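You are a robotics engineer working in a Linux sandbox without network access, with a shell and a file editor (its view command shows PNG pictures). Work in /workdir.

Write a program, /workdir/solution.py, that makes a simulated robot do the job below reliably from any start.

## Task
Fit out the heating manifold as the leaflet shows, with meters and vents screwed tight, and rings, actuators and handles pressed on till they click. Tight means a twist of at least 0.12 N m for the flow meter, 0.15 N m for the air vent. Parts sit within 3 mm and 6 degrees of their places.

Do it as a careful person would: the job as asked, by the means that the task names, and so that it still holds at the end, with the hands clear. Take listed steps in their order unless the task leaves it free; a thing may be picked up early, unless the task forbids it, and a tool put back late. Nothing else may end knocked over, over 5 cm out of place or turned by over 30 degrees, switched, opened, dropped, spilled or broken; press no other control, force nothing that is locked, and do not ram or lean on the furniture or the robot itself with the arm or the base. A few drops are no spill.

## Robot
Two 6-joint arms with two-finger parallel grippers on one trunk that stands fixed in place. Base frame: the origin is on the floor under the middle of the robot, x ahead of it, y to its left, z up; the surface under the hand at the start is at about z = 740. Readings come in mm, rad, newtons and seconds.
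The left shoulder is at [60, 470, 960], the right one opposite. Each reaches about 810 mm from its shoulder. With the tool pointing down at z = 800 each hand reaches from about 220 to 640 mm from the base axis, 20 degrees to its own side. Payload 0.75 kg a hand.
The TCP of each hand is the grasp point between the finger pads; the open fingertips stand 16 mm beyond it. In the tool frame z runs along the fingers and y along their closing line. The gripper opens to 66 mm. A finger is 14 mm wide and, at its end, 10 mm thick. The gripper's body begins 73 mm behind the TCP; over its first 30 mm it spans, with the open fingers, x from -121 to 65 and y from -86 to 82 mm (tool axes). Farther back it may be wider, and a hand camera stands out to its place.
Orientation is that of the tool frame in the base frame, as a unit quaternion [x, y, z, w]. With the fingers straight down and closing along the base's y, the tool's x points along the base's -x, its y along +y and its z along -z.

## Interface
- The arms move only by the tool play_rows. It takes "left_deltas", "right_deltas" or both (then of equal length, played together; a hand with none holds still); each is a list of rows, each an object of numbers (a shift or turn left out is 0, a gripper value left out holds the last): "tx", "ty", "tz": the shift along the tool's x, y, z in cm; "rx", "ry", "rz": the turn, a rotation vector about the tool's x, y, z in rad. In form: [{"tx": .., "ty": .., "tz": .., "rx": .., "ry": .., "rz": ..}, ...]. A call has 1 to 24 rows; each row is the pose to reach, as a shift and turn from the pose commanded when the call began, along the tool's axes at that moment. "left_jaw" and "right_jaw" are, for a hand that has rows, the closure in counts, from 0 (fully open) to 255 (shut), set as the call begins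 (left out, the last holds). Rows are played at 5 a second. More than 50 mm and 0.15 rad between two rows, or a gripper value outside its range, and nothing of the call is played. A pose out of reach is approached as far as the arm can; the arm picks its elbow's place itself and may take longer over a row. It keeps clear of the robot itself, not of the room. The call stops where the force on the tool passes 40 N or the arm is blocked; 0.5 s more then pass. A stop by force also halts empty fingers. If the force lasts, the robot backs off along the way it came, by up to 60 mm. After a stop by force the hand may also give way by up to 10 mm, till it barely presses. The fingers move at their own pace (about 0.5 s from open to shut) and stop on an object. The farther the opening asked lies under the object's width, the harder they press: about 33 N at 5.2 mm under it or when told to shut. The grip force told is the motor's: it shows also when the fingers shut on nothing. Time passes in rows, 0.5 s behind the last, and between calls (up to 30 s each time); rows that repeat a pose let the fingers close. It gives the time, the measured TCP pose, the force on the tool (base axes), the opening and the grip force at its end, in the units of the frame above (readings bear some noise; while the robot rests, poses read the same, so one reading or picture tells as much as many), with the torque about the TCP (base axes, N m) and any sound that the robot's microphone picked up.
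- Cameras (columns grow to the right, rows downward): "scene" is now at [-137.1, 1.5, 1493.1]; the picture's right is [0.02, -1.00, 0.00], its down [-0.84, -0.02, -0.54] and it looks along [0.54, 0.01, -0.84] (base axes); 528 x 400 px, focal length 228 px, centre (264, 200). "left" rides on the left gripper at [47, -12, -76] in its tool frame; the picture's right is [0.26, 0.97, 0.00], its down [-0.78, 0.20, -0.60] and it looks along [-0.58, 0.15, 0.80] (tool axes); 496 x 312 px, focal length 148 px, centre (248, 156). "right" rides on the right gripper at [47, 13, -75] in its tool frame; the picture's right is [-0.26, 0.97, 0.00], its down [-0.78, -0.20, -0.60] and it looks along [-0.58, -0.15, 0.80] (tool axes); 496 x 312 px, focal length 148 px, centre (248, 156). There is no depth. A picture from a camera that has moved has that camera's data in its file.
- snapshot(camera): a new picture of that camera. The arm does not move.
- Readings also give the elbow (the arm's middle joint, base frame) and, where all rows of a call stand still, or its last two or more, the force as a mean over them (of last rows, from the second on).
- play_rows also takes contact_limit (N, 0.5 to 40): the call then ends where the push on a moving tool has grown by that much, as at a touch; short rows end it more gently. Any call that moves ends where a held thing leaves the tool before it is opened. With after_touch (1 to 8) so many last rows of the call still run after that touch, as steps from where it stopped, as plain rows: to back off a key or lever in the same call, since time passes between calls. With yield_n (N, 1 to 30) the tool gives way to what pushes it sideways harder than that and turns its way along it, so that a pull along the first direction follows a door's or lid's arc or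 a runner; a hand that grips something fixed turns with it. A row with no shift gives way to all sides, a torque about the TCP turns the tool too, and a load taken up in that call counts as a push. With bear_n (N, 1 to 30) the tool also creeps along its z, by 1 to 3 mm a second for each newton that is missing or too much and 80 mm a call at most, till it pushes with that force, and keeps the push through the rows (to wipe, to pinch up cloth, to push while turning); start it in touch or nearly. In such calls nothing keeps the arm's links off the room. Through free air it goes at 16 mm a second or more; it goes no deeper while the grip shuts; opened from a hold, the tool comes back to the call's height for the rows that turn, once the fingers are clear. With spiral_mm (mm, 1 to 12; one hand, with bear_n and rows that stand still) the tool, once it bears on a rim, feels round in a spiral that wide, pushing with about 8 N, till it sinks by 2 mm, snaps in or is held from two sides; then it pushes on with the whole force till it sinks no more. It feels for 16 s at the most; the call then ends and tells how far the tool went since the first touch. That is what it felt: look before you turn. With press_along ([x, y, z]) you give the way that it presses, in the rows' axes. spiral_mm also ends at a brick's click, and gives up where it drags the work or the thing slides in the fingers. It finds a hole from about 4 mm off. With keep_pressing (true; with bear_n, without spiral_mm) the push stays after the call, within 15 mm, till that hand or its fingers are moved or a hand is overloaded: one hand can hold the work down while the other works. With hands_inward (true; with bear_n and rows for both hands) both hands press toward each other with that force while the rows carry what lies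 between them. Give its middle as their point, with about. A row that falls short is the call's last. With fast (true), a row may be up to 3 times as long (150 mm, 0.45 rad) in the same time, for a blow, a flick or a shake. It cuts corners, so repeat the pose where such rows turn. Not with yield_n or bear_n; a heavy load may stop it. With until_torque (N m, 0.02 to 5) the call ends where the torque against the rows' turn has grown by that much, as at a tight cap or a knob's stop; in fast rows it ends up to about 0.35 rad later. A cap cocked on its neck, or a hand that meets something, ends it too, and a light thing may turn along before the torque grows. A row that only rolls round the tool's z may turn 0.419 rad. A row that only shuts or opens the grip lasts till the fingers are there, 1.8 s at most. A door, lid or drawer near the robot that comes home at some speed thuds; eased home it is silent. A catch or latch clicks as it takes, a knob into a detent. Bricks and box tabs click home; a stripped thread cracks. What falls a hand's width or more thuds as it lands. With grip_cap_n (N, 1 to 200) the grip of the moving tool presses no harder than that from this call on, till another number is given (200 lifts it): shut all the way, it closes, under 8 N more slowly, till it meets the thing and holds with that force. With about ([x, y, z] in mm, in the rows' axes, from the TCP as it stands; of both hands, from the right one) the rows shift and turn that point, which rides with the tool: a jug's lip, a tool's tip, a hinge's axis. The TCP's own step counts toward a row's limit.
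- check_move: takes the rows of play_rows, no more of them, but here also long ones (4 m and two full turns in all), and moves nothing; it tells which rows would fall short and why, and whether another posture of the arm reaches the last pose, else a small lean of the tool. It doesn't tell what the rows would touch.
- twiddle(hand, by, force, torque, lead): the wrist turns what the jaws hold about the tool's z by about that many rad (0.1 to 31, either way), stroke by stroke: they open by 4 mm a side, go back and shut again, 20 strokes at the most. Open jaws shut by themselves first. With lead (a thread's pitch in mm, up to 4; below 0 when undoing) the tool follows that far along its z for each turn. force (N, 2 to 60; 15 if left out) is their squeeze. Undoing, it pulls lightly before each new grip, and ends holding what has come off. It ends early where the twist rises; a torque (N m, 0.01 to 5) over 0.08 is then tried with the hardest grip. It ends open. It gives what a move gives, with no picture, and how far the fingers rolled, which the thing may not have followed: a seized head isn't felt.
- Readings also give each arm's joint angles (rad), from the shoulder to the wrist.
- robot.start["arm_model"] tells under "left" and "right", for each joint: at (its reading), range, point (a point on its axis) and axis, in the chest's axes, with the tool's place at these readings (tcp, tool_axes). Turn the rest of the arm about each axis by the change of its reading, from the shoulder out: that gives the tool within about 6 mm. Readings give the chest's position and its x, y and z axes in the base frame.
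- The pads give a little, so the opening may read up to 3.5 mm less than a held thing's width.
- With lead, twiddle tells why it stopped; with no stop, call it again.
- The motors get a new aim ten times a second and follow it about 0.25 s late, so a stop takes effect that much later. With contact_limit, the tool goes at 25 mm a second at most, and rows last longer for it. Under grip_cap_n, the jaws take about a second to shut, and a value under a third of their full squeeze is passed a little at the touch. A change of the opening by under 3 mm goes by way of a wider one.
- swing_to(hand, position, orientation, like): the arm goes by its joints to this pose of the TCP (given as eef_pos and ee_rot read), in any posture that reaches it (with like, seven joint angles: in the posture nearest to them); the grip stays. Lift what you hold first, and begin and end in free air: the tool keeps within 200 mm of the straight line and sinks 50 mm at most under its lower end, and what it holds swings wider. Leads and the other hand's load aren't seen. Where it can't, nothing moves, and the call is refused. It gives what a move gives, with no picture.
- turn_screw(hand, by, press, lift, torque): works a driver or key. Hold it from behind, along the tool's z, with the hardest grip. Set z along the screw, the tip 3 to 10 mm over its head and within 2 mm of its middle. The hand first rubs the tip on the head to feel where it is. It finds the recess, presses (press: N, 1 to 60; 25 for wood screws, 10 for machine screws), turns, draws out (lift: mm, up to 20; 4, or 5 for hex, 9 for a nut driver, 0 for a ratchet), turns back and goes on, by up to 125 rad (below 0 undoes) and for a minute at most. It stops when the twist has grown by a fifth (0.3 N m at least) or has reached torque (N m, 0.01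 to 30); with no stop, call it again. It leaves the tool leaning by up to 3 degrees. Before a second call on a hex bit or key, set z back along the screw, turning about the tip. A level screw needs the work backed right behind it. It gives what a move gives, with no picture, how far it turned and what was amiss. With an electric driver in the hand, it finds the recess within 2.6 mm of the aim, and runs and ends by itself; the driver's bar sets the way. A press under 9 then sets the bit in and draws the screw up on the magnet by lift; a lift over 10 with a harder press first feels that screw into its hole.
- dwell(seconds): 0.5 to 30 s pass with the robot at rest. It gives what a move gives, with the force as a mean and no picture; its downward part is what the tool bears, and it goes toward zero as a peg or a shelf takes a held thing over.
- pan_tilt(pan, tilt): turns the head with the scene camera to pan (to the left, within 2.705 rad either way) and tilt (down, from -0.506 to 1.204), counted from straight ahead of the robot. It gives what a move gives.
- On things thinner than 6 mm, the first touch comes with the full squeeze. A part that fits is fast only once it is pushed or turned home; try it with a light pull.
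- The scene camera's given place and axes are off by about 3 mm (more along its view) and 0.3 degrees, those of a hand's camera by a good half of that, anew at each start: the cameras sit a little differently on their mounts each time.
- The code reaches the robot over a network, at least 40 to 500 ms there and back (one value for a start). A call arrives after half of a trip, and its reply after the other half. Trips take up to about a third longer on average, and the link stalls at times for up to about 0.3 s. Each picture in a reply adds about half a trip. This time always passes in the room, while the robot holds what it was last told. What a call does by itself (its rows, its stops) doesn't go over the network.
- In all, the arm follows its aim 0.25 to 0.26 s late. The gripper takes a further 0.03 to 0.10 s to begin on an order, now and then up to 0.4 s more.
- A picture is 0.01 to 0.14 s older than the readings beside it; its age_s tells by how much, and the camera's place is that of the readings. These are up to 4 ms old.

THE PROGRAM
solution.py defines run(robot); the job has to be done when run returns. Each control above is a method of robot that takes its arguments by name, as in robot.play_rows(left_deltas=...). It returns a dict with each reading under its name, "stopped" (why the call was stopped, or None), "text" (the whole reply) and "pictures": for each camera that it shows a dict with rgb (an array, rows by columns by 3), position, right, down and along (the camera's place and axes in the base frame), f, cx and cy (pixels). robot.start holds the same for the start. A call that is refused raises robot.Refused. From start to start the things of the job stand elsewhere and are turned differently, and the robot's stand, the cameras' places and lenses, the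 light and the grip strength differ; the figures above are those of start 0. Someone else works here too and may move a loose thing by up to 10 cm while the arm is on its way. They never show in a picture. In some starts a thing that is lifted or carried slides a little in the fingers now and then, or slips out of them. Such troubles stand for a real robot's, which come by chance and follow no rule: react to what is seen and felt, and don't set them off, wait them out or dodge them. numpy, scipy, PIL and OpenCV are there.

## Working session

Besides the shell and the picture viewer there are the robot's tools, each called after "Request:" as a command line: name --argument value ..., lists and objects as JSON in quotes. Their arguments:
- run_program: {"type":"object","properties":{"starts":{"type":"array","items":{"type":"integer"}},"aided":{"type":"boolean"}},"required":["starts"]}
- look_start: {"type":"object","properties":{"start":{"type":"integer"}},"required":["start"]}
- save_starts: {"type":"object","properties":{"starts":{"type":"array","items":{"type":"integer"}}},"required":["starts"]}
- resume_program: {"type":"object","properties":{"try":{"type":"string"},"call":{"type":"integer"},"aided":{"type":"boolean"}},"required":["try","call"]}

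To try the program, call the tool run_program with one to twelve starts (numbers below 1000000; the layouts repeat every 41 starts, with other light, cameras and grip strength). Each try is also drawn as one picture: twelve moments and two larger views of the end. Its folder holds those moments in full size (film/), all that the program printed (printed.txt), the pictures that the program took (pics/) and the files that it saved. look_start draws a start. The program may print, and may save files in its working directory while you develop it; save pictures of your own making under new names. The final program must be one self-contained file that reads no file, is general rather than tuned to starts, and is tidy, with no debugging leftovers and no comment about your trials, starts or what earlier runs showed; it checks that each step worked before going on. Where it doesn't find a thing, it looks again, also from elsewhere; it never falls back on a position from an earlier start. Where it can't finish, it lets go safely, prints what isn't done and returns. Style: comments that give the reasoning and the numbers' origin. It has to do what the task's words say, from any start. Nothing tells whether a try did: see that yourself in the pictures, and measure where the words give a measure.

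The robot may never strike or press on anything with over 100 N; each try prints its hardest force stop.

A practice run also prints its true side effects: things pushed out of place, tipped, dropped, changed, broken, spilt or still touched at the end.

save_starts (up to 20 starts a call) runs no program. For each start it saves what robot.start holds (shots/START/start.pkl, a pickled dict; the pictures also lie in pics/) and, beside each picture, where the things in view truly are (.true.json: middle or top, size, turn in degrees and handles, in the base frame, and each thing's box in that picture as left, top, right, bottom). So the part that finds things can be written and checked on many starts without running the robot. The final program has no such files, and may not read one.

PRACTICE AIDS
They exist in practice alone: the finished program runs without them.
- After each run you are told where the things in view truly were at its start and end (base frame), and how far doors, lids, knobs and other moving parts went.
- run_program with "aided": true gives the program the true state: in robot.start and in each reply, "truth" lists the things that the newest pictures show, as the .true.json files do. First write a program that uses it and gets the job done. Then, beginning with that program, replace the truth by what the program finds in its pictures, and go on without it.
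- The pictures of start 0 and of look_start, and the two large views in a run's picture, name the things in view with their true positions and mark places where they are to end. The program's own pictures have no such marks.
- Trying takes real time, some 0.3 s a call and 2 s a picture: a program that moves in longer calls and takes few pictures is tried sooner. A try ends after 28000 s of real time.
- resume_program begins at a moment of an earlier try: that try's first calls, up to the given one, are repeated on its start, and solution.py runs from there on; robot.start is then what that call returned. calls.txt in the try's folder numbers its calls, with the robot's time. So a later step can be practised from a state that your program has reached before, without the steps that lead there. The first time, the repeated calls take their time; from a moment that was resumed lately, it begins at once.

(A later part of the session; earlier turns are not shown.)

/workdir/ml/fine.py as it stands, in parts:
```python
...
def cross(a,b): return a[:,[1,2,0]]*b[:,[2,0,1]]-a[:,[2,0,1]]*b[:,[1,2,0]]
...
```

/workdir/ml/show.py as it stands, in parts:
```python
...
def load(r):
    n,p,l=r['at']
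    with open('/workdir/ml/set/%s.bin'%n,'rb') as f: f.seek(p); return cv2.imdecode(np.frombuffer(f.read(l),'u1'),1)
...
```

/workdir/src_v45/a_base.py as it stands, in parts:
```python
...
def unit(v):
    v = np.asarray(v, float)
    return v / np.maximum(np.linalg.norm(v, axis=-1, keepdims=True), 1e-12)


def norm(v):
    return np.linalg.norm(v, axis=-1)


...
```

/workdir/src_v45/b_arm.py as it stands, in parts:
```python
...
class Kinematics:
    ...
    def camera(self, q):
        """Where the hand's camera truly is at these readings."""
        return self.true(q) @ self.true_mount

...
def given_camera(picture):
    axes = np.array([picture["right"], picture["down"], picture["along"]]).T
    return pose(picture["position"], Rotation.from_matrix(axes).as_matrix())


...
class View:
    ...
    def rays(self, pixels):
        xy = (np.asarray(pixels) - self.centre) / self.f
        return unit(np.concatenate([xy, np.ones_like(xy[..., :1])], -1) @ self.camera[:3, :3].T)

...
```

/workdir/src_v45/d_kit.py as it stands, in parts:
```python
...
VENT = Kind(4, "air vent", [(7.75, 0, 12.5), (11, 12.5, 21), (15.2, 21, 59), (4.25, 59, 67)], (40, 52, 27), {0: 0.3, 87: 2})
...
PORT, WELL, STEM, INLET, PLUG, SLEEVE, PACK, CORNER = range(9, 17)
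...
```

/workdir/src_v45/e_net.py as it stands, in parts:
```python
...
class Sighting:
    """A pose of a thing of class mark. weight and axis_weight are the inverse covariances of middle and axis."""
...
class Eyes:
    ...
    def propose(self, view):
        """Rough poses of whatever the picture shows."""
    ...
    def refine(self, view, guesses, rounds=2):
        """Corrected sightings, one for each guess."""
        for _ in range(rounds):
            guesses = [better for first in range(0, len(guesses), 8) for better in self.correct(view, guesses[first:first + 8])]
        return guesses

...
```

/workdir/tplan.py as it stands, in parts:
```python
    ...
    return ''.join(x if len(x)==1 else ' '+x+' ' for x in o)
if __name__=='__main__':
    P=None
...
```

```bash
cd /workdir; cat src/g_plan.py | cut -c1-200 | sed -n 261,480p
```

```text
            hooking = tipped(shifted(placed, 15 * placed[:3, 2] + 4 * EZ), CAP_TILT)
            return np.array([hooking @ inverse(placed), pose((seat.mouth + 12) * placed[:3, 2] + 10 * EZ)])
        return pose([(seat.mouth + 40) * EZ])

    def resting_places(self, heights, kind, tilts, arm=None, avoid=None):
        """(cost, pose) for setting a part down, maybe by a given arm: where both get at it, and where either does with ease."""
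        places = []
        for tilt in tilts:
            upright = tilt in (0, 180)
            spots, reach = heights.spots(12 + (kind.radius if upright else norm(kind.points).max()), self.scene.table_edge)
            # Near the table's edge a part might roll off; near the manifold or the neighbouring job it would be in the way.
            costs = np.maximum(60 - reach, 0) / 40 + np.maximum(self.scene.table_edge + 90 - spots[:, 0], 0) / 50
            aside = -apply(inverse(self.scene.manifold.first_pose), spots)[:, 0]
            costs[~self.scene.in_work_area(spots) | (aside < 235) | (aside > 835)] = np.inf
            if arm:
                costs += np.maximum(norm(spots[:, :2] - arm.shoulder[:2]) - 560, 0) / 3
            if avoid is not None:
                costs += np.maximum(230 - norm(spots[:, :2] - avoid[:2]), 0) / 15
            # An upright hand works best from 330 to 530 mm from its shoulder.
            stretch = [(np.maximum(np.abs(norm(spots[:, :2] - a.shoulder[:2]) - 430) - 100, 0) / 90) ** 2 for a in self.arms]
            for strain in [sum(stretch)] * (6 if upright else 2) + stretch * (2 if upright else 1):
                if not np.isfinite(costs).any():
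                    break
                best = np.argmin(costs + strain)
                for azimuth in np.arange(0, 180 if upright else 360, 30) if kind.winged or not upright else (0,):
                    rotation = turn(azimuth * DEG * EZ) @ turn(tilt * DEG * EY)
                    places.append((costs[best] + kind.rests[tilt], pose(spots[best] + kind.lowest(rotation) * EZ, rotation)))
                costs[norm(spots - spots[best]) < 35] = np.inf
        return places

    def fitting(self, thing, seat):
        """The first step of the best way to get a thing onto a seat, or None."""
        kind, grasps = thing.kind, self.square[thing.kind]
        taking, frames = self.takings(thing, grasps)
        if np.isinf(taking).all():
            return None
        heights, holding = Heights(self.scene.solids([thing])), grasps["cost"]
        fitting = self.fittings(seat, [thing])
        total, rests = taking + fitting, np.full(taking.shape, None)
        places, tables = [], []
        # Resting places are dear to rate, so each batch is only tried if the plan is still poor.
        for batch, good in (([0], self.DETOUR), ([tilt for tilt in kind.rests if tilt], 2 * self.DETOUR + 2)):
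            if total.min() < fitting.min() + good + 0.5:
                break
            more = self.resting_places(heights, kind, batch)
            places, tables = places + more, tables + [self.options(heights, kind, rest, grasps)[0] for _, rest in more]
            if not places:
                continue
            onward, table = fitting, np.array(tables)
            for _ in range(3):      # the cost from having it in hand, with up to three more stops
                from_place = (table + onward).min((1, 2)) + [cost for cost, _ in places] + self.DETOUR
                by_place = table + holding + from_place[:, None, None]
                onward = np.minimum(fitting, by_place.min(0))
            better = taking + by_place.min(0) < total
            total, rests = np.where(better, taking + by_place.min(0), total), np.where(better, by_place.argmin(0), rests)
        best = np.unravel_index(total.argmin(), total.shape)
        if np.isinf(total[best]):
            return None
        plan = Plan(total[best], thing, self.arms[best[0]], grasps[best[1]], frames[best])
        plan.seat, plan.rest = (seat, None) if rests[best] is None else (None, places[rests[best]][1])
        return plan

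    def moving(self, thing, avoid=None, eased=0):
        """The best way to take a thing by any grasp at all and put it in the open, or None."""
        grasps = self.any_grasp[thing.kind]
        costs, frames = self.takings(thing, grasps, eased=eased)
        costs = costs + grasps["cost"]
        if self.scene.wedged(thing):
            # The fingers will slide on it, so they go straight down and as deep as they can.
            tools = frames @ grasps["tool"]
            costs = costs + 0.4 * (tools[..., 2, 3] - thing.middle[2]) + 6 * angle(tools[..., :3, 2], -EZ)
        best = np.unravel_index(costs.argmin(), costs.shape)
        if np.isinf(costs[best]):
            return None
        plan = Plan(costs[best], thing, self.arms[best[0]], grasps[best[1]], frames[best])
        plan.avoid = avoid
        return plan

    def clearing(self, thing, grasps):
        """A plan that moves another part out of the way to a thing, if that makes taking it much easier."""
        def ease(gone):
            return (self.takings(thing, grasps, gone)[0] + grasps["cost"]).min()

        # A leaning hand reaches over parts up to 230 mm away.
        gone = sorted((t for t in self.scene.parts() if t is not thing and norm(t.middle - thing.middle) < 230),
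                      key=lambda t: -norm(t.middle - thing.middle))
        now, freed = ease([]), ease(gone)
        if now < self.EASY or not freed + 1.5 < now:
            return None
        for other in list(gone):
            if ease([t for t in gone if t is not other]) <= min(max(freed + 0.7, self.EASY), now - 1.5):
                gone.remove(other)
        return min(filter(None, (self.moving(other, thing.middle) for other in gone)), key=lambda plan: plan.cost, default=None)

    def ease(self, heights, thing, shift):
        """The least cost of taking a thing if it lay so far from where it does."""
        grasps = self.square[thing.kind]
        return (self.options(heights, thing.kind, shifted(thing.pose, shift), grasps)[0] + grasps["cost"]).min()

    def dragging(self, thing, haven=None):
        """The best way to slide a thing to where it can be taken, or else toward the shift haven; None if there is none."""
        kind, shut = thing.kind, -7      # shut fingers need no play
        if thing.middle[2] > TABLE_Z + 60 or self.scene.wedged(thing):
            return None
        heights, points = Heights(self.scene.solids([thing])), apply(thing.pose, np.vstack([kind.points, kind.points / 2]))

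        def rate(tools):
            """The fingertips may sink by 4 mm under the thing's top."""
            return np.minimum(*(self.rate(self.arms, heights, shifted(tools, -4 * EZ), shut, eased=e) + 1.5 * e for e in (1, 2)))

        # The fingertips' lowest corner is set on the thing's top; the nearer to its middle, the less it tips.
        tools = np.array([pointing_down(0 * EZ, yaw * DEG, lean * DEG * heading(azimuth * DEG)) for yaw in range(0, 360, 10)
                          for lean in range(0, 57, 7) for azimuth in range(0, 360, 12 if lean else 360)])
        corners = finger_points(tools, shut)
        lowness = np.exp(corners[..., 2:].min(1, keepdims=True) - corners[..., 2:])
        tools = shifted(tools, -(lowness * corners).sum(1) / lowness.sum(1))
        top = points[points[:, 2] > points[:, 2].max() - 1]
        asides = np.unique(np.round(np.multiply.outer([0, 0.3, 0.5, 0.7], top[::len(top) // 6 + 1] - top.mean(0)).reshape(-1, 3) / 5), axis=0) * 5
        starts = np.concatenate([shifted(tools, top.mean(0) + aside) for aside in asides])
        tipping = np.repeat(0.01 * norm(asides) ** 2, len(tools))
        best = np.argsort(np.concatenate([rate(batch).min(0) for batch in np.split(starts, len(asides))]) + tipping)[:300]
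        starts, tipping, drags = starts[best], tipping[best], []
        for way in heading(np.arange(0, 360, 20) * DEG):
            costs = rate(starts)
            for length in range(15, 121, 15):
                # Under the load the sticking joints fall some 10 mm short.
                shift = (length + 10) * way
                costs = np.maximum(costs, rate(shifted(starts, shift)))
                brink = shift[0] < 0 and points[:, 0].min() + shift[0] < self.scene.table_edge + (15 if kind.winged else 30)
                if brink or heights.gap(points + length * way, 0) < -3 or np.isinf(costs).all():
                    break
                if haven is None:
                    onward = self.ease(heights, thing, length * way)
                else:
                    onward = np.interp(norm(haven - length * way), [0, norm(haven)], [0, 30], right=np.inf)
                k, i = np.unravel_index((costs + tipping).argmin(), costs.shape)
                if np.isfinite(onward):
                    drags.append(Drag(3 + (costs[k, i] + tipping[i] + onward) / 2, thing, self.arms[k], starts[i], shift))
        return min(drags, key=lambda drag: drag.cost, default=None)

    def herding(self, thing):
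        """A step toward the nearest place where a thing could be taken: other parts leave the way there, then it is slid along."""
        heights, points = Heights(self.scene.solids(self.scene.parts())), apply(thing.pose, thing.kind.points)
        shifts = (reach * heading(azimuth) for reach in range(20, 240, 20) for azimuth in np.arange(0, 2 * np.pi, 20 / reach))
        haven = next((s for s in shifts if heights.gap(points + s, 2) > -3 and self.ease(heights, thing, s) < self.EASY), None)
        if haven is None:
            return None
        way = np.linspace(thing.middle, thing.middle + haven, 9)
        others = [t for t in self.scene.parts() if t is not thing and norm(way - t.middle).min() < 70]
        return next(filter(None, (self.moving(other, thing.middle) for other in others)), None) or self.dragging(thing, haven)

    def swinging(self, thing):
        """A step toward drawing the manifold's inlet end out of the hand's way to a thing, or None."""
        scene, manifold, grasps = self.scene, self.scene.manifold.pose, self.any_grasp[thing.kind]
        at, loose, body = apply(manifold, [BLUE_BAR + [-168, 0, 6]])[0], scene.parts(), apply(manifold, MANIFOLD_SOLIDS)

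        def ease(move):
            heights = Heights(scene.solids(loose, move=move))
            return (self.options(heights, thing.kind, thing.pose, grasps)[0] + grasps["cost"]).min()

        sunk = pose(-500 * EZ)      # as if there were no manifold
        if thing.middle[2] > TABLE_Z + 60 or not ease(sunk) + 1.5 < min(ease(np.eye(4)), self.EASY + 2.5):
            return None
        shifts = np.array([reach * heading(azimuth * DEG) for reach in (45, 65, 85) for azimuth in range(0, 360, 20)])
        moves, fixed, own = swung(manifold, at, shifts), Heights(scene.solids(loose, move=sunk)), Heights(body)
        # It stays well within the 50 mm and 30 degrees that a thing may be out of place, and clear of what stands fixed.
        distances, rotations = apart(moves @ manifold @ pose(MANIFOLD_MIDDLE), scene.manifold.first_pose @ pose(MANIFOLD_MIDDLE))
        allowed = (distances < 42) & (rotations < 22 * DEG) & (fixed.gap(apply(moves, body.reshape(-1, 3)), 3) > -3)
        met = np.array([own.gap(apply(inverse(moves) @ t.pose, t.kind.points), 2) < -3 for t in loose])
        # It has to serve even if it comes out 10 mm short.
        costs = met.sum(0) + [ease(swung(manifold, at, shift - 10 * unit(shift))) + norm(shift) / 100 if good else np.inf
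                              for shift, good in zip(shifts, allowed & (shifts @ unit(at - thing.middle) > 0))]
        best = costs.argmin()
        if not costs[best] < self.EASY + 2 + met[:, best].sum():
            return None
        plan = next(filter(None, (self.moving(t, at) for t, is_met in zip(loose, met[:, best]) if is_met)), None)
        if plan:
            return plan
        shift, move = shifts[best], moves[best]
        tools = np.array([tool_pose(at, turn(lean * manifold[:3, 1]) @ -EZ, side * manifold[:3, 1])
                          for lean in np.linspace(-0.6, 0.6, 7) for side in (-1, 1)])
        costs = sum(self.rate(self.arms, Heights(scene.solids(move=m)), m @ tools, FULL_OPENING - 7, eased=1) for m in (np.eye(4), move))
        k, i = np.unravel_index(costs.argmin(), costs.shape)
        return Swing(costs[k, i], thing, self.arms[k], tools[i], shift) if np.isfinite(costs[k, i]) else None

    def blockers(self, seat):
        """The loose parts that have got onto a seat, or else those that hem it in."""
        near = [t for t in self.scene.parts() if norm(t.middle - self.scene.seat_pose(seat)[:3, 3]) < 150]
        now = self.fittings(seat, []).min() if near else 0
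        return ([t for t in near if self.scene.seat_around(t) is seat]
                or [t for t in near if now > self.EASY and self.fittings(seat, [t]).min() + 2 < now])

    def freeing(self, thing, avoid=None):
        """The best way to get a thing that can't be fitted from where it lies into the open, or None."""
        plan = self.clearing(thing, self.square[thing.kind]) or self.moving(thing, avoid)
        if not plan or plan.cost > 4.5:
            # Dragging comes last, as the fingertip often slides off.
            plan = (self.clearing(thing, self.any_grasp[thing.kind]) or self.swinging(thing)
                    or min(filter(None, (plan, self.dragging(thing))), key=lambda plan: plan.cost, default=None))
        return plan or self.moving(thing, avoid, eased=1) or self.herding(thing)

    def next_step(self, seat):
        """What to do next for a seat, or None."""
        blockers = self.blockers(seat)
        for thing in blockers:
            plan = self.freeing(thing, thing.middle)
            if plan:
                return plan
        if any(self.scene.seat_around(thing) is seat for thing in blockers):
            return None
        things = self.scene.parts(seat.kind)
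        plans = [self.fitting(thing, seat) for thing in things if not self.scene.wedged(thing)]
        # Something seen only once may be a mistake.
        plan = min(filter(None, plans), key=lambda plan: plan.cost + 2 * max(0, 2 - plan.thing.belief), default=None)
        if plan:
            return self.clearing(plan.thing, self.square[seat.kind]) or plan
        return next(filter(None, map(self.freeing, things)), None)
```

```bash
cd /workdir; ls runs/045_start1047 | head; ls runs/045_start1047/pics | wc -l; ls runs/045_start1047/pics | tail -4; cat runs/045_start1047/pics/$(ls runs/045_start1047/pics | tail -2 | head -1); tail -3 runs/045_start1047/calls.txt | cut -c1-300; grep -n "class View" -A40 src/b_arm.py | cut -c1-180
```

```text
calls.txt
film
film.png
pics
printed.txt
solution.py
562
996_left.json
996_left.png
998_left.json
998_left.png
{"position": [249.7, 498.5, 949.1], "right": [-0.3981, 0.9168, 0.0313], "down": [0.7549, 0.308, 0.5791], "along": [0.5213, 0.2542, -0.8147], "f": 148.2, "cx": 248.0, "cy": 156.0, "age_s": 0.04}1222 2557.0 s play_rows
1223 2557.3 s snapshot
1224 2560.3 s play_rows
140:class View:
141-    """A hand camera's picture with the readings that place it."""
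142-
143-    def __init__(self, arm, picture):
144-        self.arm, self.opening, self.load = arm, arm.opening, arm.load
145-        self.rgb = np.asarray(picture["rgb"])
146-        self.f = picture["f"]
147-        self.centre = np.array([picture["cx"], picture["cy"]]) - 0.5     # pixel centres lie at whole numbers
148-        self.q = arm.sharpen(arm.q, given_camera(picture) @ inverse(arm.mount), 1e-4)
149-        self.place()
150-
151-    def place(self):
152-        self.camera = self.arm.camera(self.q)
153-        self.tool = self.arm.true(self.q)
154-        self.eye = self.camera[:3, 3]
155-
156-    def project(self, points):
157-        """Pixels and depths of points."""
158-        local = (np.asarray(points) - self.eye) @ self.camera[:3, :3]
159-        depth = local[..., 2]
160-        return local[..., :2] / np.maximum(depth, 1e-3)[..., None] * self.f + self.centre, depth
161-
162-    def rays(self, pixels):
163-        xy = (np.asarray(pixels) - self.centre) / self.f
164-        return unit(np.concatenate([xy, np.ones_like(xy[..., :1])], -1) @ self.camera[:3, :3].T)
165-
166-    def shows(self, point, within):
167-        pixel, depth = self.project(point)
168-        return depth > 0 and norm(point - self.eye) < within and np.all(np.abs(pixel - self.centre) < self.centre - 5)
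169-
170-    def hides(self, point):
171-        """Whether a finger, or what the fingers hold, is in front of a point."""
172-        sight = apply(inverse(self.tool), self.eye + np.arange(20, 150, 5)[:, None] * unit(point - self.eye))
173-        x, y, z = np.abs(sight[:, 0]), np.abs(sight[:, 1]) - self.opening / 2, sight[:, 2]
174-        if np.any((z < FINGER_TIP + 3) & (x < finger_half_width(z) + 3) & (y > -3) & (y < finger_thickness(z) + 3)):
175-            return True
176-        return self.load is not None and self.load.kind.contains(apply(inverse(self.load.pose), sight), 3).any()
177-
178-
179-class Arm(Kinematics):
180-    """Moves one arm to true poses, making up for its sag and friction."""
```

```bash
cd /workdir; sed -n 1,139p src/b_arm.py | cut -c1-170 | grep -v '^\s*$' | head -130; cat devrun.py | head -60
```

```text
from a_base import *  # DEV
# ---------------------------------------------------------------- the arms
# Link lengths, read off robot.start["arm_model"].
UPPER_ARM = np.array([60.0, 0.0, 300.0])
FOREARM = 300.0
WRIST_TO_TCP = 199.7
MOVING_JOINTS = [0, 1, 3, 4, 5, 6]     # the third of the seven readings is always 0
# A little inside the given ranges. The elbow is straight at 0.2; near there the robot falls short of its rows.
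JOINT_LOW = np.array([-2.9, -1.7, 0.42, -2.9, -1.75, -3.02])
JOINT_HIGH = np.array([2.9, 1.2, 3.0, 2.9, 2.15, 3.02])
# Measured with free moves all over the table: a joint ends SAG rad per N m of gravity torque past
# its command, and STICTION rad short of it in the direction in which it last moved.
SAG = np.array([0.0, 3.2, 2.5, 15.0, 12.0, 0.0]) * 1e-3
STICTION = np.array([4.0, 12.0, 7.5, 2.5, 1.5, 5.5]) * 1e-3
FULL_OPENING = 66.0
FINGER_TIP = 16.0                      # along the tool's z
PALM = -73.0
# Spread of an arm's unknowns from start to start: joint zeros (rad), tilt of its foot (rad),
# shift of its foot (mm), shift (mm) and turn (rad) of its camera on the mount.
CALIBRATION_SPREAD = np.array([0.02] * 3 + [0.035] * 3 + [0.01] * 2 + [1.5] * 3 + [1.5] * 3 + [0.004] * 3)
def finger_half_width(z):
    """A finger at the tool's z: 14 wide and 10 thick at its tip, and growing toward its root."""
    return np.minimum(7 + 0.36 * (FINGER_TIP - z), 29)
def finger_thickness(z):
    return np.clip(3 + 0.45 * (FINGER_TIP - z), 10, 28)
def spin(axis, angles):
    """Rotation matrices about the y axis (1) or the z axis (2)."""
    c, s = np.cos(angles), np.sin(angles)
    i, j = (2, 0) if axis == 1 else (0, 1)
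    r = np.zeros(np.shape(angles) + (3, 3))
    r[..., axis, axis], r[..., i, i], r[..., j, j], r[..., j, i], r[..., i, j] = 1, c, c, s, -s
    return r
class Kinematics:
    """One arm's geometry: as the robot reckons it ("nominal") and as it truly is."""
    def __init__(self, side, shoulder, mount):
        self.sign = 1.0 if side == "right" else -1.0     # the left arm's roll joints are mirrored
        self.shoulder = np.asarray(shoulder, float)
        self.mount = mount                               # the camera's given pose in the tool frame
        self.calibrate(np.zeros(len(CALIBRATION_SPREAD)))
    def calibrate(self, unknowns):
        self.unknowns = unknowns
        self.zeros = unknowns[:6]
        tilt = turn([*unknowns[6:8], 0])
        self.foot = pose(self.shoulder + unknowns[8:11] - tilt @ self.shoulder, tilt)
        self.true_mount = pose(self.mount[:3, 3] + unknowns[11:14], turn(unknowns[14:17]) @ self.mount[:3, :3])
    def links(self, q):
        """Nominal elbow, wrist and tool pose."""
        q = np.asarray(q)
        upper = spin(2, self.sign * q[..., 0]) @ spin(1, q[..., 1])
        elbow = self.shoulder + upper @ UPPER_ARM
        fore = upper @ spin(1, q[..., 2])
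        wrist = elbow + FOREARM * fore[..., 2]
        tool = fore @ spin(2, self.sign * q[..., 3]) @ spin(1, q[..., 4]) @ spin(2, self.sign * q[..., 5])
        return elbow, wrist, pose(wrist + WRIST_TO_TCP * tool[..., 2], tool)
    def nominal(self, q):
        return self.links(q)[2]
    def nominal_joints(self, t):
        """Joint angles (elbow up, wrist bent down) for nominal poses; NaN out of reach."""
        w = t[..., :3, 3] - WRIST_TO_TCP * t[..., :3, 2] - self.shoulder
        upper, crook = norm(UPPER_ARM), np.arctan2(UPPER_ARM[0], UPPER_ARM[2])
        cosine = (np.sum(w * w, -1) - upper ** 2 - FOREARM ** 2) / (2 * upper * FOREARM)
        bend = np.arccos(np.where(np.abs(cosine) <= 1, cosine, np.nan))
        waist = np.arctan2(w[..., 1], w[..., 0])
        shoulder = (np.arctan2(norm(w[..., :2]), w[..., 2]) - crook
                    - np.arctan2(FOREARM * np.sin(bend), upper + FOREARM * np.cos(bend)))
        m = np.swapaxes(spin(2, waist) @ spin(1, shoulder + bend + crook), -1, -2) @ t[..., :3, :3]
        return np.stack([self.sign * waist, shoulder, bend + crook,
                         self.sign * np.arctan2(m[..., 1, 2], m[..., 0, 2]),
                         np.arccos(np.clip(m[..., 2, 2], -1, 1)),
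                         self.sign * np.arctan2(m[..., 2, 1], -m[..., 2, 0])], -1)
    def true(self, q):
        """Where the tool truly is at these readings."""
        return self.foot @ self.nominal(q + self.zeros)
    def joints(self, t):
        """The readings at which the tool truly has these poses."""
        return self.nominal_joints(inverse(self.foot) @ t) - self.zeros
    def reaches(self, t):
        """Whether poses lie in the joints' ranges, away from the wrist's straight (singular) posture."""
        q = self.joints(t)
        return np.all((q >= JOINT_LOW) & (q <= JOINT_HIGH), -1) & (q[..., 4] > 0.25)
    def camera(self, q):
        """Where the hand's camera truly is at these readings."""
        return self.true(q) @ self.true_mount
    def sharpen(self, q, t, angle_spread=6e-4):
        """Joint readings are coarse (steps of 1.5 mrad); the nominal pose t read with them (to 0.1 mm) refines them."""
        poses = self.nominal(q + np.vstack([np.zeros(6), 1e-5 * np.eye(6)]))
        misses = np.hstack([(poses[:, :3, 3] - t[:3, 3]) / 0.1, rotvec(poses[:, :3, :3] @ t[:3, :3].T) / angle_spread])
        slope = (misses[1:] - misses[0]) / 1e-5
        return q - np.linalg.solve(slope @ slope.T + np.eye(6) / 6e-4 ** 2, slope @ misses[0])
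    def sag(self, q):
        """How far gravity pulls the joints past their commands (link masses of about 0.8, 0.5, 0.9 kg)."""
        elbow, wrist, tool = self.links(q)
        hand = wrist + 80 * tool[..., :3, 2]
        upper, fore = self.shoulder + 0.7 * (elbow - self.shoulder), elbow + 0.43 * (wrist - elbow)
        pitch = heading(self.sign * np.asarray(q)[..., 0] + np.pi / 2)
        roll = unit(wrist - elbow)
        def torque(axis, pivot, *masses):
            return sum(np.sum(np.cross(at - pivot, -9.81e-3 * kg * EZ) * axis, -1) for kg, at in masses)
        shoulder = torque(pitch, self.shoulder, (0.8, upper), (0.5, fore), (0.9, hand))
        return SAG * np.stack([0 * shoulder, shoulder, torque(pitch, elbow, (0.5, fore), (0.9, hand)),
                               torque(self.sign * roll, wrist, (0.9, hand)),
                               torque(unit(np.cross(roll, tool[..., :3, 2])), wrist, (0.9, hand)), 0 * shoulder], -1)
def given_camera(picture):
    axes = np.array([picture["right"], picture["down"], picture["along"]]).T
    return pose(picture["position"], Rotation.from_matrix(axes).as_matrix())
def given_tool(reply, side):
    return pose(reply[side + "_eef_pos"], Rotation.from_quat(reply[side + "_ee_rot"]).as_matrix())
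"""practice wrapper: logs, records pictures with the truth, checkpoints"""
import os; os.environ['OMP_NUM_THREADS']=os.environ['OPENBLAS_NUM_THREADS']='1'
from dev import *
import a_base,b_arm,c_calib,d_kit,e_net,f_scene,g_plan,h_work,i_job,traceback,copy
from i_job import *
cv2.setNumThreads(1)
NAMES=['flow meter','lock ring','valve insert','valve actuator','air vent','dial thermometer','blue wing handle','red wing handle','inlet cap']
class S: robot=None; job=None; pics=0; board=None; known=[]; off=np.zeros(3)
def dnote(*w): log('[%d p%d t%.0f c%.0f]'%(S.robot.n,S.pics,S.robot.last['clock'],time.process_time()),*w)
for m in (a_base,b_arm,c_calib,d_kit,e_net,f_scene,g_plan,h_work,i_job): m.note=dnote
_look=Arm.look
def look(a):
    v=_look(a); v.truth=S.robot.truth; sc=S.job.scene; S.pics+=1; v.number=S.pics
    with open('views.pkl','ab') as f: pickle.dump(dict(png=cv2.imencode('.png',v.rgb)[1],f=v.f,q=v.q,side=a.side,opening=a.opening,truth=v.truth,call=S.robot.n,tag='near' if sc.located else 'survey',
        held=a.load and (a.load.kind.index,a.load.gripped,a.load.pose),filled=[s.filled+s.done for s in sc.seats],manifold=copy.copy(sc.manifold.state),boardstate=copy.copy(sc.board.state),
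        things=[(t.mark,t.pose,t.belief) for t in sc.things if t.kind]),f)
    return v
Arm.look=look
def truth_propose(eyes,v):
    out=[]; T=list(v.truth)
    if not S.job.scene.located:
        B=pose([S.board[0]-.5,S.board[1],740]); M=B@pose([0,-437,0],turn(-np.pi/2*EZ))
        out+=[Sighting(m,apply(F,[p])[0]) for F,ms in((B,BOARD_MARKS),(M,MANIFOLD_MARKS)) for m,p in [(m,p[:3,3] if p.ndim>1 else p) for m,p in ms]]
    for t in T:
        c=np.array(t['centre'],float)
        if t['name'] in NAMES:
            k=NAMES.index(t['name']); w=heading(np.array(t['yaw']*DEG)); a=t['tilt']*DEG
            if t['tilt']<8 or t['tilt']>172: out.append(Sighting(k,c,EZ*np.sign(np.cos(a)),w))
            elif k in(6,7): out+=[Sighting(k,c,R@EZ,R@w) for R in [turn(heading(np.array(t['yaw']*DEG+np.pi/2*j))*a) for j in range(4)]]
            else: out+=[Sighting(k,c,heading(z)*np.sin(a)+EZ*np.cos(a)) for z in np.arange(6)*np.pi/3]
        elif 'pack' in t['name']: out.append(Sighting(PACK,c))
    if S.leaflet:
        t=S.leaflet; a=t['yaw']*DEG; e,b=heading(np.array(a)),heading(np.array(a+np.pi/2)); out+=[Sighting(CORNER,np.array(t['centre'])*[1,1,0]-g*e*210-b*96.5+740*EZ,g*e) for g in(1,-1)]
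    return [s for s in out if v.shows(s.middle,450)]
def checkpoint(job):
    sc=job.scene; os.makedirs('ck',exist_ok=True)
    st=dict(arms=[(a.shoulder,a.mount,a.unknowns,a.command,a.command_known,a.jaw,a in job.parked) for a in job.arms],seats=[(s.filled,s.done) for s in sc.seats],fix=[(f.state,f.weight) for f in(sc.manifold,sc.board)],edge=sc.table_edge,
            things=[{k:v for k,v in t.__dict__.items() if k not in('scene','kind')} for t in sc.things],board=S.board,leaflet=S.leaflet)
    pickle.dump(st,open('ck/%d.pkl'%S.robot.n,'wb'))
def restore(job,path):
    st=pickle.load(open(path,'rb')); sc=job.scene; S.board,S.leaflet=st['board'],st['leaflet']
    for a,(sh,m,u,c,k,j,p) in zip(job.arms,st['arms']):
        a.shoulder,a.mount=sh,m; a.calibrate(u); a.read(S.robot.start); a.command,a.command_known,a.jaw=c,k,j
        if p: job.parked.add(a)
    for s,(f,d) in zip(sc.seats,st['seats']): s.filled,s.done=f,d
    for f,(s,w) in zip((sc.manifold,sc.board),st['fix']): f.state,f.weight=s,w; f.first_pose=f.pose
    sc.table_edge=st['edge']; sc.located=True
    for d in st['things']: t=Thing.__new__(Thing); t.__dict__.update(d); t.prior=d.get('prior',.1*t.axis); t.scene=sc; t.kind=KINDS[t.mark] if t.mark<PORT else None; sc.things.append(t)
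def truth_of(kind,p):
    c=[t for t in S.robot.truth or [] if t['name']==NAMES[kind.index]]
    return min(c,key=lambda t:norm(t['centre']-p)) if c else None
Rec.yaw=lambda r,kind,arm:(lambda t:t and (t['yaw'],t['centre'][2]))(truth_of(kind,arm.tool[:3,3]))
def tell(tag,arm):
    if not arm.load: return
    p=(arm.tool@arm.load.pose); t=truth_of(arm.load.kind,p[:3,3]); ch=arm.load.pose[:3,3]-arm.load.gripped[:3,3]
    dnote('  ',tag,'w %.1f'%arm.opening,'slid',ch[[0,2]].round(1),'%.1f'%(apart(arm.load.pose,arm.load.gripped)[1]/DEG),*(('true-est',(t['centre']-p[:3,3]).round(1),'tilt',t['tilt'],'%.0f'%(angle(p[:3,2],EZ)/DEG)) if t else ()))
class DevJob(Job):
    def advance(s,seat,n):
        checkpoint(s)
        if S.robot.n>S.limit or s.scene.seats.index(seat)>=S.seats: raise SystemExit
```

```bash
cd /workdir; cat > pv.py <<'E'
"""pictures of a self-contained run that show a point: python pv.py run x y z lo hi [n]"""
import sys, json, glob, os, numpy as np, cv2
def pics(run):
    out=[]
    for f in glob.glob('/workdir/runs/%s/pics/*.json'%run):
        b=os.path.basename(f)[:-5]
        n,side=b.split('_')[:2]
        if side not in('left','right'): continue
        out.append((int(n),side,f[:-5]+'.png',json.load(open(f))))
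    return sorted(out,key=lambda o:o[0])
def proj(j,p):
    d=np.array(p,float)-j['position']; z=d@j['along']
    return np.array([d@j['right']/z*j['f']+j['cx'], d@j['down']/z*j['f']+j['cy']]), z, np.linalg.norm(d)
if __name__=='__main__':
    run=sys.argv[1]; p=list(map(float,sys.argv[2:5])); lo,hi=map(int,sys.argv[5:7]); n=int(sys.argv[7]) if len(sys.argv)>7 else 12
    rad=float(sys.argv[8]) if len(sys.argv)>8 else 70
    sel=[]
    for k,side,png,j in pics(run):
        if lo<=k<=hi:
            px,z,d=proj(j,p)
            if z>0 and d<330 and 5<px[0]<490 and 5<px[1]<307: sel.append((k,side,png,j,px,d))
    print(len(sel),[s[0] for s in sel])
    if len(sel)>n: sel=[sel[i] for i in np.linspace(0,len(sel)-1,n).round().astype(int)]
    tiles=[]
    for k,side,png,j,px,d in sel:
        im=cv2.imread(png)
        # virtual camera looking at the point
        ray=(np.array(p)-j['position']); ray/=np.linalg.norm(ray)
        R=np.array([j['right'],j['down'],j['along']])
        rt=np.cross(j['down'],ray); rt/=np.linalg.norm(rt); dn=np.cross(ray,rt)
        g=np.linspace(-rad,rad,300)/d
        X,Y=np.meshgrid(g,g); rays=(X[...,None]*rt+Y[...,None]*dn+ray)@R.T
        m=(rays[...,:2]/np.maximum(rays[...,2:],.05)*j['f']+[j['cx']-.5,j['cy']-.5]).astype(np.float32)
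        t=cv2.remap(im,m,None,cv2.INTER_CUBIC)
        cv2.putText(t,'%d%s %d'%(k,side[0],d),(3,14),0,.5,(0,0,255),1); tiles.append(t)
    while len(tiles)%4: tiles.append(np.zeros((300,300,3),np.uint8))
    cv2.imwrite('/workdir/tmp_pv.png',np.vstack([np.hstack(tiles[i:i+4]) for i in range(0,len(tiles),4)]))
E
grep -n "snapshot" runs/045_start1047/calls.txt | wc -l; python pv.py 045_start1047 605 288 770 700 1300 12
```

```text
278
45 [747, 749, 799, 801, 939, 942, 955, 958, 960, 962, 964, 967, 969, 971, 973, 976, 978, 980, 1028, 1030, 1032, 1036, 1038, 1041, 1063, 1096, 1098, 1102, 1104, 1108, 1160, 1162, 1166, 1170, 1174, 1177, 1227, 1229, 1231, 1233, 1236, 1238, 1240, 1242, 1244]
```

View /workdir/tmp_pv.png

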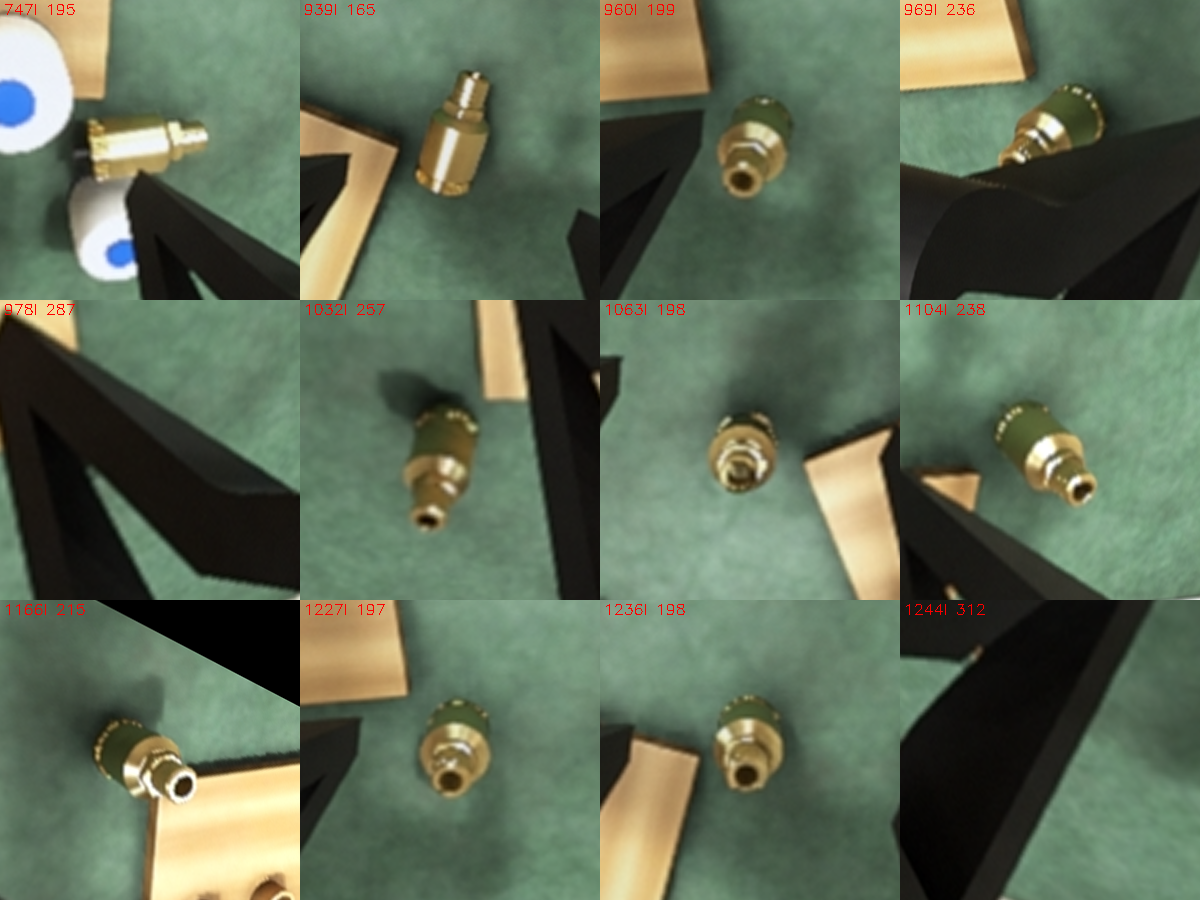

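```bash
cd /workdir; cat > t90.py <<'E'
import sys; sys.path.insert(0,'/workdir/src')
from dev import *
from e_net import *
import pv
class V(View):
    def __init__(s,png,j):
        s.rgb=cv2.imread(png)[...,::-1].copy(); s.f=j['f']; s.centre=np.array([j['cx'],j['cy']])-.5; s.camera=given_camera(j); s.eye=s.camera[:3,3]; s.load=None
eyes=Eyes()
def study(run,p,lo,hi,kind,axis,rad=45):
  for k,side,png,j in pv.pics(run):
    if lo<=k<=hi:
        px,z,d=pv.proj(j,p)
        if z>0 and d<300 and 5<px[0]<490 and 5<px[1]<307:
            v=V(png,j); ray=unit(p-v.eye)
            pr=[s for s in eyes.propose(v) if norm(np.cross(s.middle-v.eye,ray))<rad and s.mark<PORT]
            r=eyes.refine(v,pr,3)
            e=eyes.refine(v,[Sighting(kind.index,p,axis)],4)[0]
            print(k,'%.0f'%d,' | '.join('m%d ev%.1f seen%.2f z%.0f az%.1f'%(s.mark,s.evidence,s.seen,s.middle[2],s.axis[2]) for s in r),'|| told: seen%.2f'%e.seen,e.middle.round(),e.axis.round(1),'%.1f'%e.odds)
if __name__=='__main__':
    study('045_start1047',np.array([605,288,773.]),930,1300,VENT,-EZ)
E
python t90.py; ls ml | head -50
```

```text
939 163 m4 ev3.2 seen1.00 z753 az0.1 || told: seen1.00 [607. 288. 754.] [ 0.1 -1.   0.2] 11.0
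942 109 m4 ev3.8 seen1.00 z751 az0.2 || told: seen1.00 [608. 285. 753.] [ 0.1 -0.9  0.3] 10.4
955 172 m2 ev3.7 seen1.00 z814 az-1.0 | m8 ev-1.0 seen0.30 z730 az0.9 || told: seen1.00 [603. 295. 776.] [ 0. -0. -1.] 7.5
958 193 m2 ev2.4 seen1.00 z818 az-1.0 | m4 ev-1.4 seen1.00 z762 az-1.0 | m8 ev-0.7 seen0.03 z726 az-0.1 || told: seen1.00 [601. 292. 771.] [ 0.1  0.  -1. ] 7.4
960 197 m2 ev0.1 seen1.00 z812 az-1.0 | m4 ev-0.6 seen1.00 z762 az-1.0 || told: seen1.00 [599. 292. 773.] [ 0.1 -0.  -1. ] 7.7
962 214 m2 ev0.4 seen1.00 z822 az-0.9 | m4 ev1.4 seen1.00 z767 az-1.0 || told: seen1.00 [608. 292. 772.] [ 0.   0.1 -1. ] 6.9
964 193 m2 ev1.4 seen1.00 z824 az-1.0 | m4 ev0.2 seen1.00 z766 az-1.0 || told: seen1.00 [603. 289. 773.] [-0.   0.1 -1. ] 6.8
967 193 m2 ev3.4 seen1.00 z819 az-1.0 | m8 ev0.3 seen0.96 z732 az-0.9 || told: seen1.00 [602. 296. 776.] [ 0. -0. -1.] 7.4
969 234 m2 ev0.9 seen0.99 z806 az-0.9 | m4 ev0.1 seen1.00 z744 az-1.0 || told: seen1.00 [596. 294. 768.] [ 0.1 -0.2 -1. ] 4.0
971 283 m2 ev-1.5 seen0.97 z825 az-1.0 | m4 ev3.5 seen1.00 z764 az-1.0 || told: seen1.00 [604. 285. 767.] [ 0.1 -0.  -1. ] 5.1
973 194 m8 ev-1.1 seen0.01 z720 az0.6 | m2 ev2.4 seen0.98 z821 az-0.6 | m4 ev-1.0 seen1.00 z768 az-1.0 || told: seen1.00 [602. 288. 773.] [ 0.   0.1 -1. ] 7.4
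976 197 m2 ev1.1 seen1.00 z817 az-0.9 | m4 ev-1.5 seen1.00 z761 az-1.0 | m8 ev-0.1 seen0.70 z731 az1.0 || told: seen1.00 [602. 296. 778.] [ 0.  -0.1 -1. ] 7.2
978 286  || told: seen0.05 [617. 289. 771.] [-0.   0.1  1. ] 2.5
1028 192 m2 ev0.6 seen1.00 z815 az-1.0 | m4 ev1.2 seen1.00 z742 az-1.0 || told: seen1.00 [607. 293. 757.] [-0.  0. -1.] 4.4
1030 183 m8 ev-1.1 seen0.88 z722 az1.0 | m2 ev3.0 seen1.00 z815 az-1.0 || told: seen0.99 [604. 291. 765.] [ 0.   0.1 -1. ] 4.7
1032 256 m2 ev-0.8 seen0.00 z824 az0.3 | m4 ev1.7 seen1.00 z767 az-1.0 || told: seen1.00 [610. 294. 772.] [ 0.   0.1 -1. ] 8.0
1036 241 m2 ev-1.4 seen0.04 z819 az1.0 | m4 ev-0.3 seen0.76 z753 az1.0 || told: seen1.00 [597. 284. 778.] [-0.2 -0.   1. ] 0.0
1041 197 m8 ev-0.9 seen0.33 z733 az0.9 | m2 ev4.6 seen1.00 z819 az-1.0 || told: seen0.99 [606. 291. 770.] [-0.1  0.1 -1. ] 5.3
1063 195 m8 ev0.9 seen0.78 z734 az1.0 | m2 ev4.0 seen1.00 z818 az-1.0 || told: seen1.00 [605. 291. 771.] [-0.1  0.1 -1. ] 6.0
1096 198 m2 ev2.7 seen0.65 z819 az-0.9 | m0 ev-1.4 seen0.66 z776 az-1.0 || told: seen1.00 [604. 292. 764.] [ 0.  -0.1 -1. ] 3.3
1098 206 m2 ev0.7 seen1.00 z822 az-0.9 | m4 ev-0.1 seen1.00 z766 az-1.0 | m2 ev0.2 seen0.99 z807 az-0.9 || told: seen1.00 [603. 295. 771.] [ 0.  -0.1 -1. ] 6.4
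1102 279 m4 ev1.4 seen0.64 z762 az-0.6 || told: seen1.00 [597. 291. 766.] [ 0.  -0.1 -1. ] 7.8
1104 236 m2 ev0.9 seen0.05 z816 az-0.9 || told: seen1.00 [606. 283. 763.] [ 0. -0. -1.] 8.3
1160 195 m2 ev5.1 seen1.00 z818 az-1.0 || told: seen0.99 [606. 291. 771.] [-0.1  0.1 -1. ] 5.9
1162 189 m2 ev1.3 seen1.00 z812 az-1.0 | m8 ev-0.6 seen0.16 z717 az1.0 | m0 ev-1.4 seen0.99 z776 az-1.0 || told: seen0.93 [604. 291. 765.] [-0.1  0.  -1. ] 5.0
1166 213 m2 ev2.3 seen0.28 z809 az-0.8 | m0 ev-0.6 seen0.44 z749 az-1.0 | m2 ev-0.2 seen1.00 z740 az-1.0 || told: seen1.00 [599. 290. 763.] [-0. -0. -1.] 5.4
1170 273 m4 ev-0.5 seen0.21 z779 az1.0 | m2 ev-0.1 seen0.72 z801 az1.0 || told: seen0.22 [611. 289. 767.] [-0.2 -0.   1. ] 4.8
1174 287 m2 ev-0.7 seen0.96 z825 az-1.0 | m4 ev2.4 seen1.00 z760 az-1.0 || told: seen1.00 [595. 290. 766.] [-0. -0. -1.] 7.5
1227 194 m2 ev1.1 seen1.00 z820 az-1.0 | m4 ev0.4 seen1.00 z764 az-1.0 || told: seen1.00 [600. 292. 774.] [ 0.1  0.  -1. ] 7.7
1229 197 m2 ev1.0 seen0.98 z818 az-0.5 | m4 ev-0.6 seen1.00 z757 az-1.0 || told: seen1.00 [600. 292. 772.] [ 0.1 -0.  -1. ] 7.0
1231 251 m2 ev0.5 seen0.98 z834 az-0.9 | m4 ev-0.6 seen1.00 z770 az-1.0 || told: seen1.00 [604. 291. 777.] [ 0.   0.1 -1. ] 7.7
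1233 195 m8 ev-1.0 seen0.05 z715 az0.8 | m2 ev1.5 seen1.00 z822 az-1.0 | m4 ev0.8 seen1.00 z771 az-1.0 || told: seen1.00 [603. 288. 773.] [ 0.   0.1 -1. ] 7.0
1236 196 m2 ev3.3 seen1.00 z819 az-1.0 | m8 ev0.4 seen0.98 z734 az-0.9 || told: seen1.00 [603. 295. 775.] [ 0. -0. -1.] 7.2
1238 233 m2 ev0.1 seen1.00 z813 az-1.0 | m4 ev-0.1 seen1.00 z749 az-1.0 || told: seen1.00 [596. 293. 767.] [ 0.1 -0.2 -1. ] 3.5
1240 282 m2 ev0.2 seen0.99 z821 az-1.0 | m4 ev1.3 seen1.00 z760 az1.0 || told: seen1.00 [605. 285. 766.] [ 0.2 -0.  -1. ] 1.7
1242 285  || told: seen0.06 [617. 289. 771.] [-0.   0.1  1. ] 2.7
D.pkl
D_v1.pkl
F.pkl
F_v1.pkl
Q.pkl
ask.py
b31.log
b33.log
build.py
chain.sh
cmp.py
cmp2.py
common.py
d1.log
d1.pkl
d2.log
d2.pkl
d3.log
d3.pkl
det.py
diag.py
f1.log
f1.pkl
f2.log
f2.pkl
f2tmp.pkl
f3.log
f3.pkl
fine.py
fine_v2.py
g1.log
g2.log
gen.py
hn.py
job33.sh
job34.sh
job35.sh
masks.pkl
net.py
prof.py
real.py
real31.log
real33.log
render.py
set
show.py
signs.pkl
t1.log
train_old.py
w1.pkl
```

```bash
cd /workdir; tail -16 runs/045_start1027/printed.txt | cut -c1-150; tail -1 runs/045_start1027/calls.txt; ls runs/045_start1027/film; cat > pl.py <<'E'
import sys, pv
for k,side,png,j in pv.pics(sys.argv[1]):
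    if int(sys.argv[2])<=k<=int(sys.argv[3]): print(k,side[0],[round(x) for x in j['position']],end='; ')
E
python pl.py 045_start1027 950 1200
```

```text
air vent on the blue bar at 100: the left arm goes for the air vent at [586. 361. 773.]
air vent on the blue bar at 100: the right arm goes for the air vent at [400.  34. 788.]
thermometer on the red bar at -100: the right arm goes for the thermometer at [514. -48. 757.]
thermometer on the blue bar at -100: the left arm goes for the thermometer at [619. 300. 757.]
the thermometer on the blue bar at -100 doesn't sit in its place
looking for a missing thermometer
no thermometer could be got at
no thermometer could be got at
no thermometer could be got at
no thermometer could be got at
no thermometer is to be seen, from any of four sides
not done: thermometer on the blue bar at -100
not done: blue handle on the blue bar at -153
not done: red handle on the red bar at -153
not done: inlet cap on the red bar at -187
not done: inlet cap on the blue bar at -187
1506 2740.8 s play_rows
00_0s.png
01_52s.png
02_156s.png
03_246s.png
04_381s.png
05_717s.png
06_888s.png
07_1216s.png
08_1494s.png
09_1846s.png
10_2528s.png
11_2741s.png
956 r [379, -404, 1041]; 960 r [536, -427, 1022]; 1016 l [540, 352, 940]; 1018 l [571, 304, 907]; 1036 l [379, -22, 966]; 1045 r [334, -30, 943]; 1047 r [402, -42, 908]; 1061 r [395, -466, 987]; 1063 r [393, -467, 957]; 1077 r [279, -406, 1021]; 1079 r [377, -352, 987]; 1150 r [472, -54, 942]; 1152 r [508, -68, 886]; 1167 r [486, -213, 1004]; 1169 r [485, -212, 996]; 1181 r [392, -249, 1025]; 1185 l [607, 444, 884]; 1189 l [554, 213, 821]; 
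```

View /workdir/runs/045_start1027/film.png

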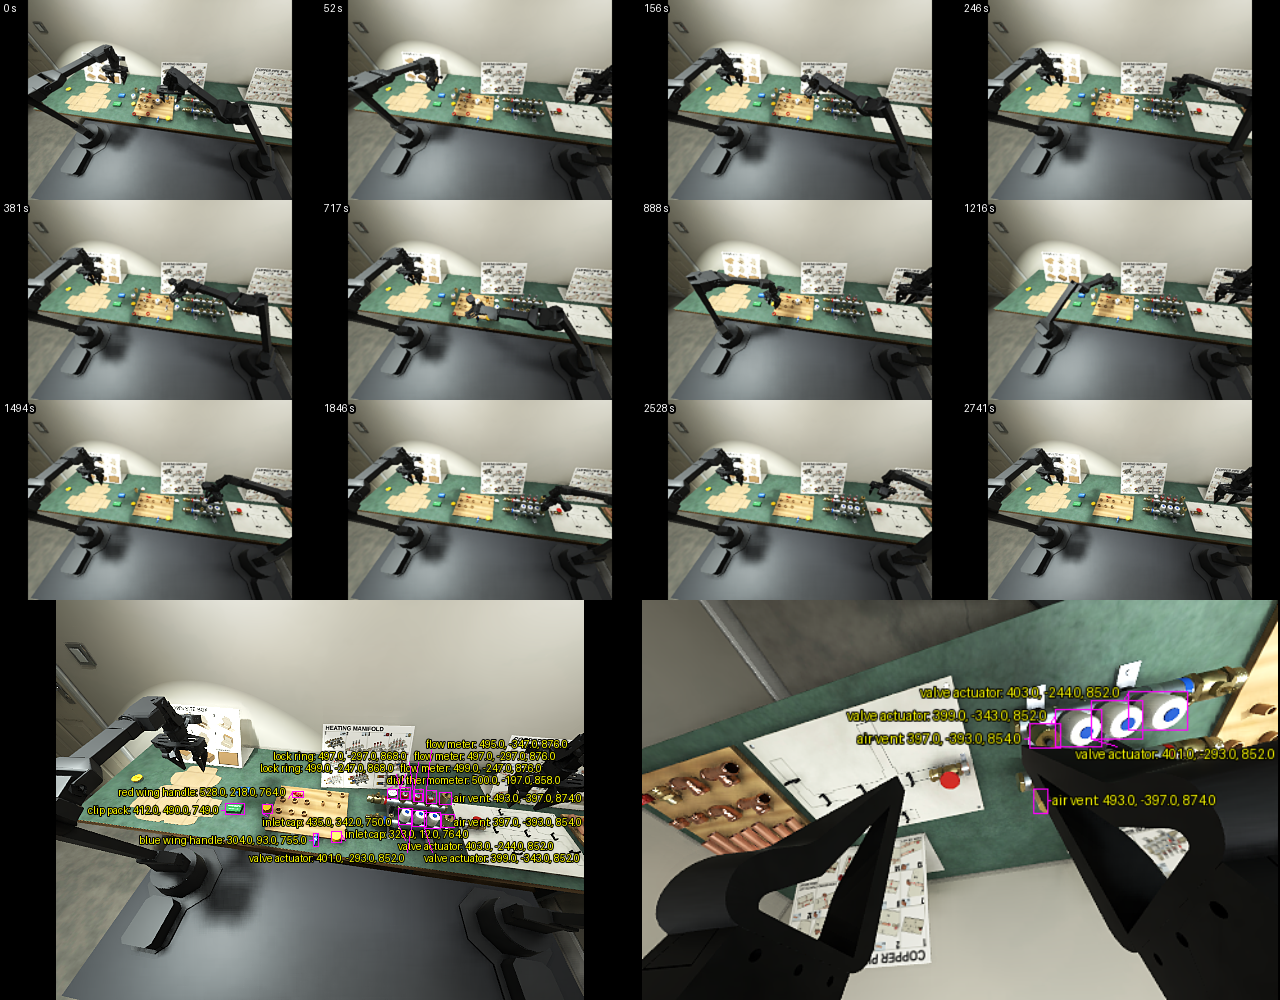

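```bash
cd /workdir; python pl.py 045_start1027 1185 1260; python pv.py 045_start1027 430 -195 800 1190 1260 12 110
```

```text
1185 l [607, 444, 884]; 1189 l [554, 213, 821]; 1207 l [337, -126, 926]; 1209 l [336, -124, 903]; 1227 r [301, -258, 1004]; 1229 r [437, -313, 1017]; 1232 r [318, -120, 1007]; 1236 r [515, -245, 1000]; 1238 r [515, -245, 1000]; 1241 r [311, -254, 1004]; 1243 r [433, -302, 999]; 1245 r [335, -234, 1004]; 1247 r [379, -240, 977]; 1249 r [246, -250, 951]; 1251 r [374, -339, 991]; 1253 r [399, -106, 953]; 1255 r [236, -349, 948]; 1257 r [268, -115, 951]; 1259 r [507, -234, 988]; 16 [1207, 1209, 1227, 1229, 1232, 1236, 1238, 1241, 1243, 1245, 1247, 1249, 1251, 1253, 1255, 1257]
```

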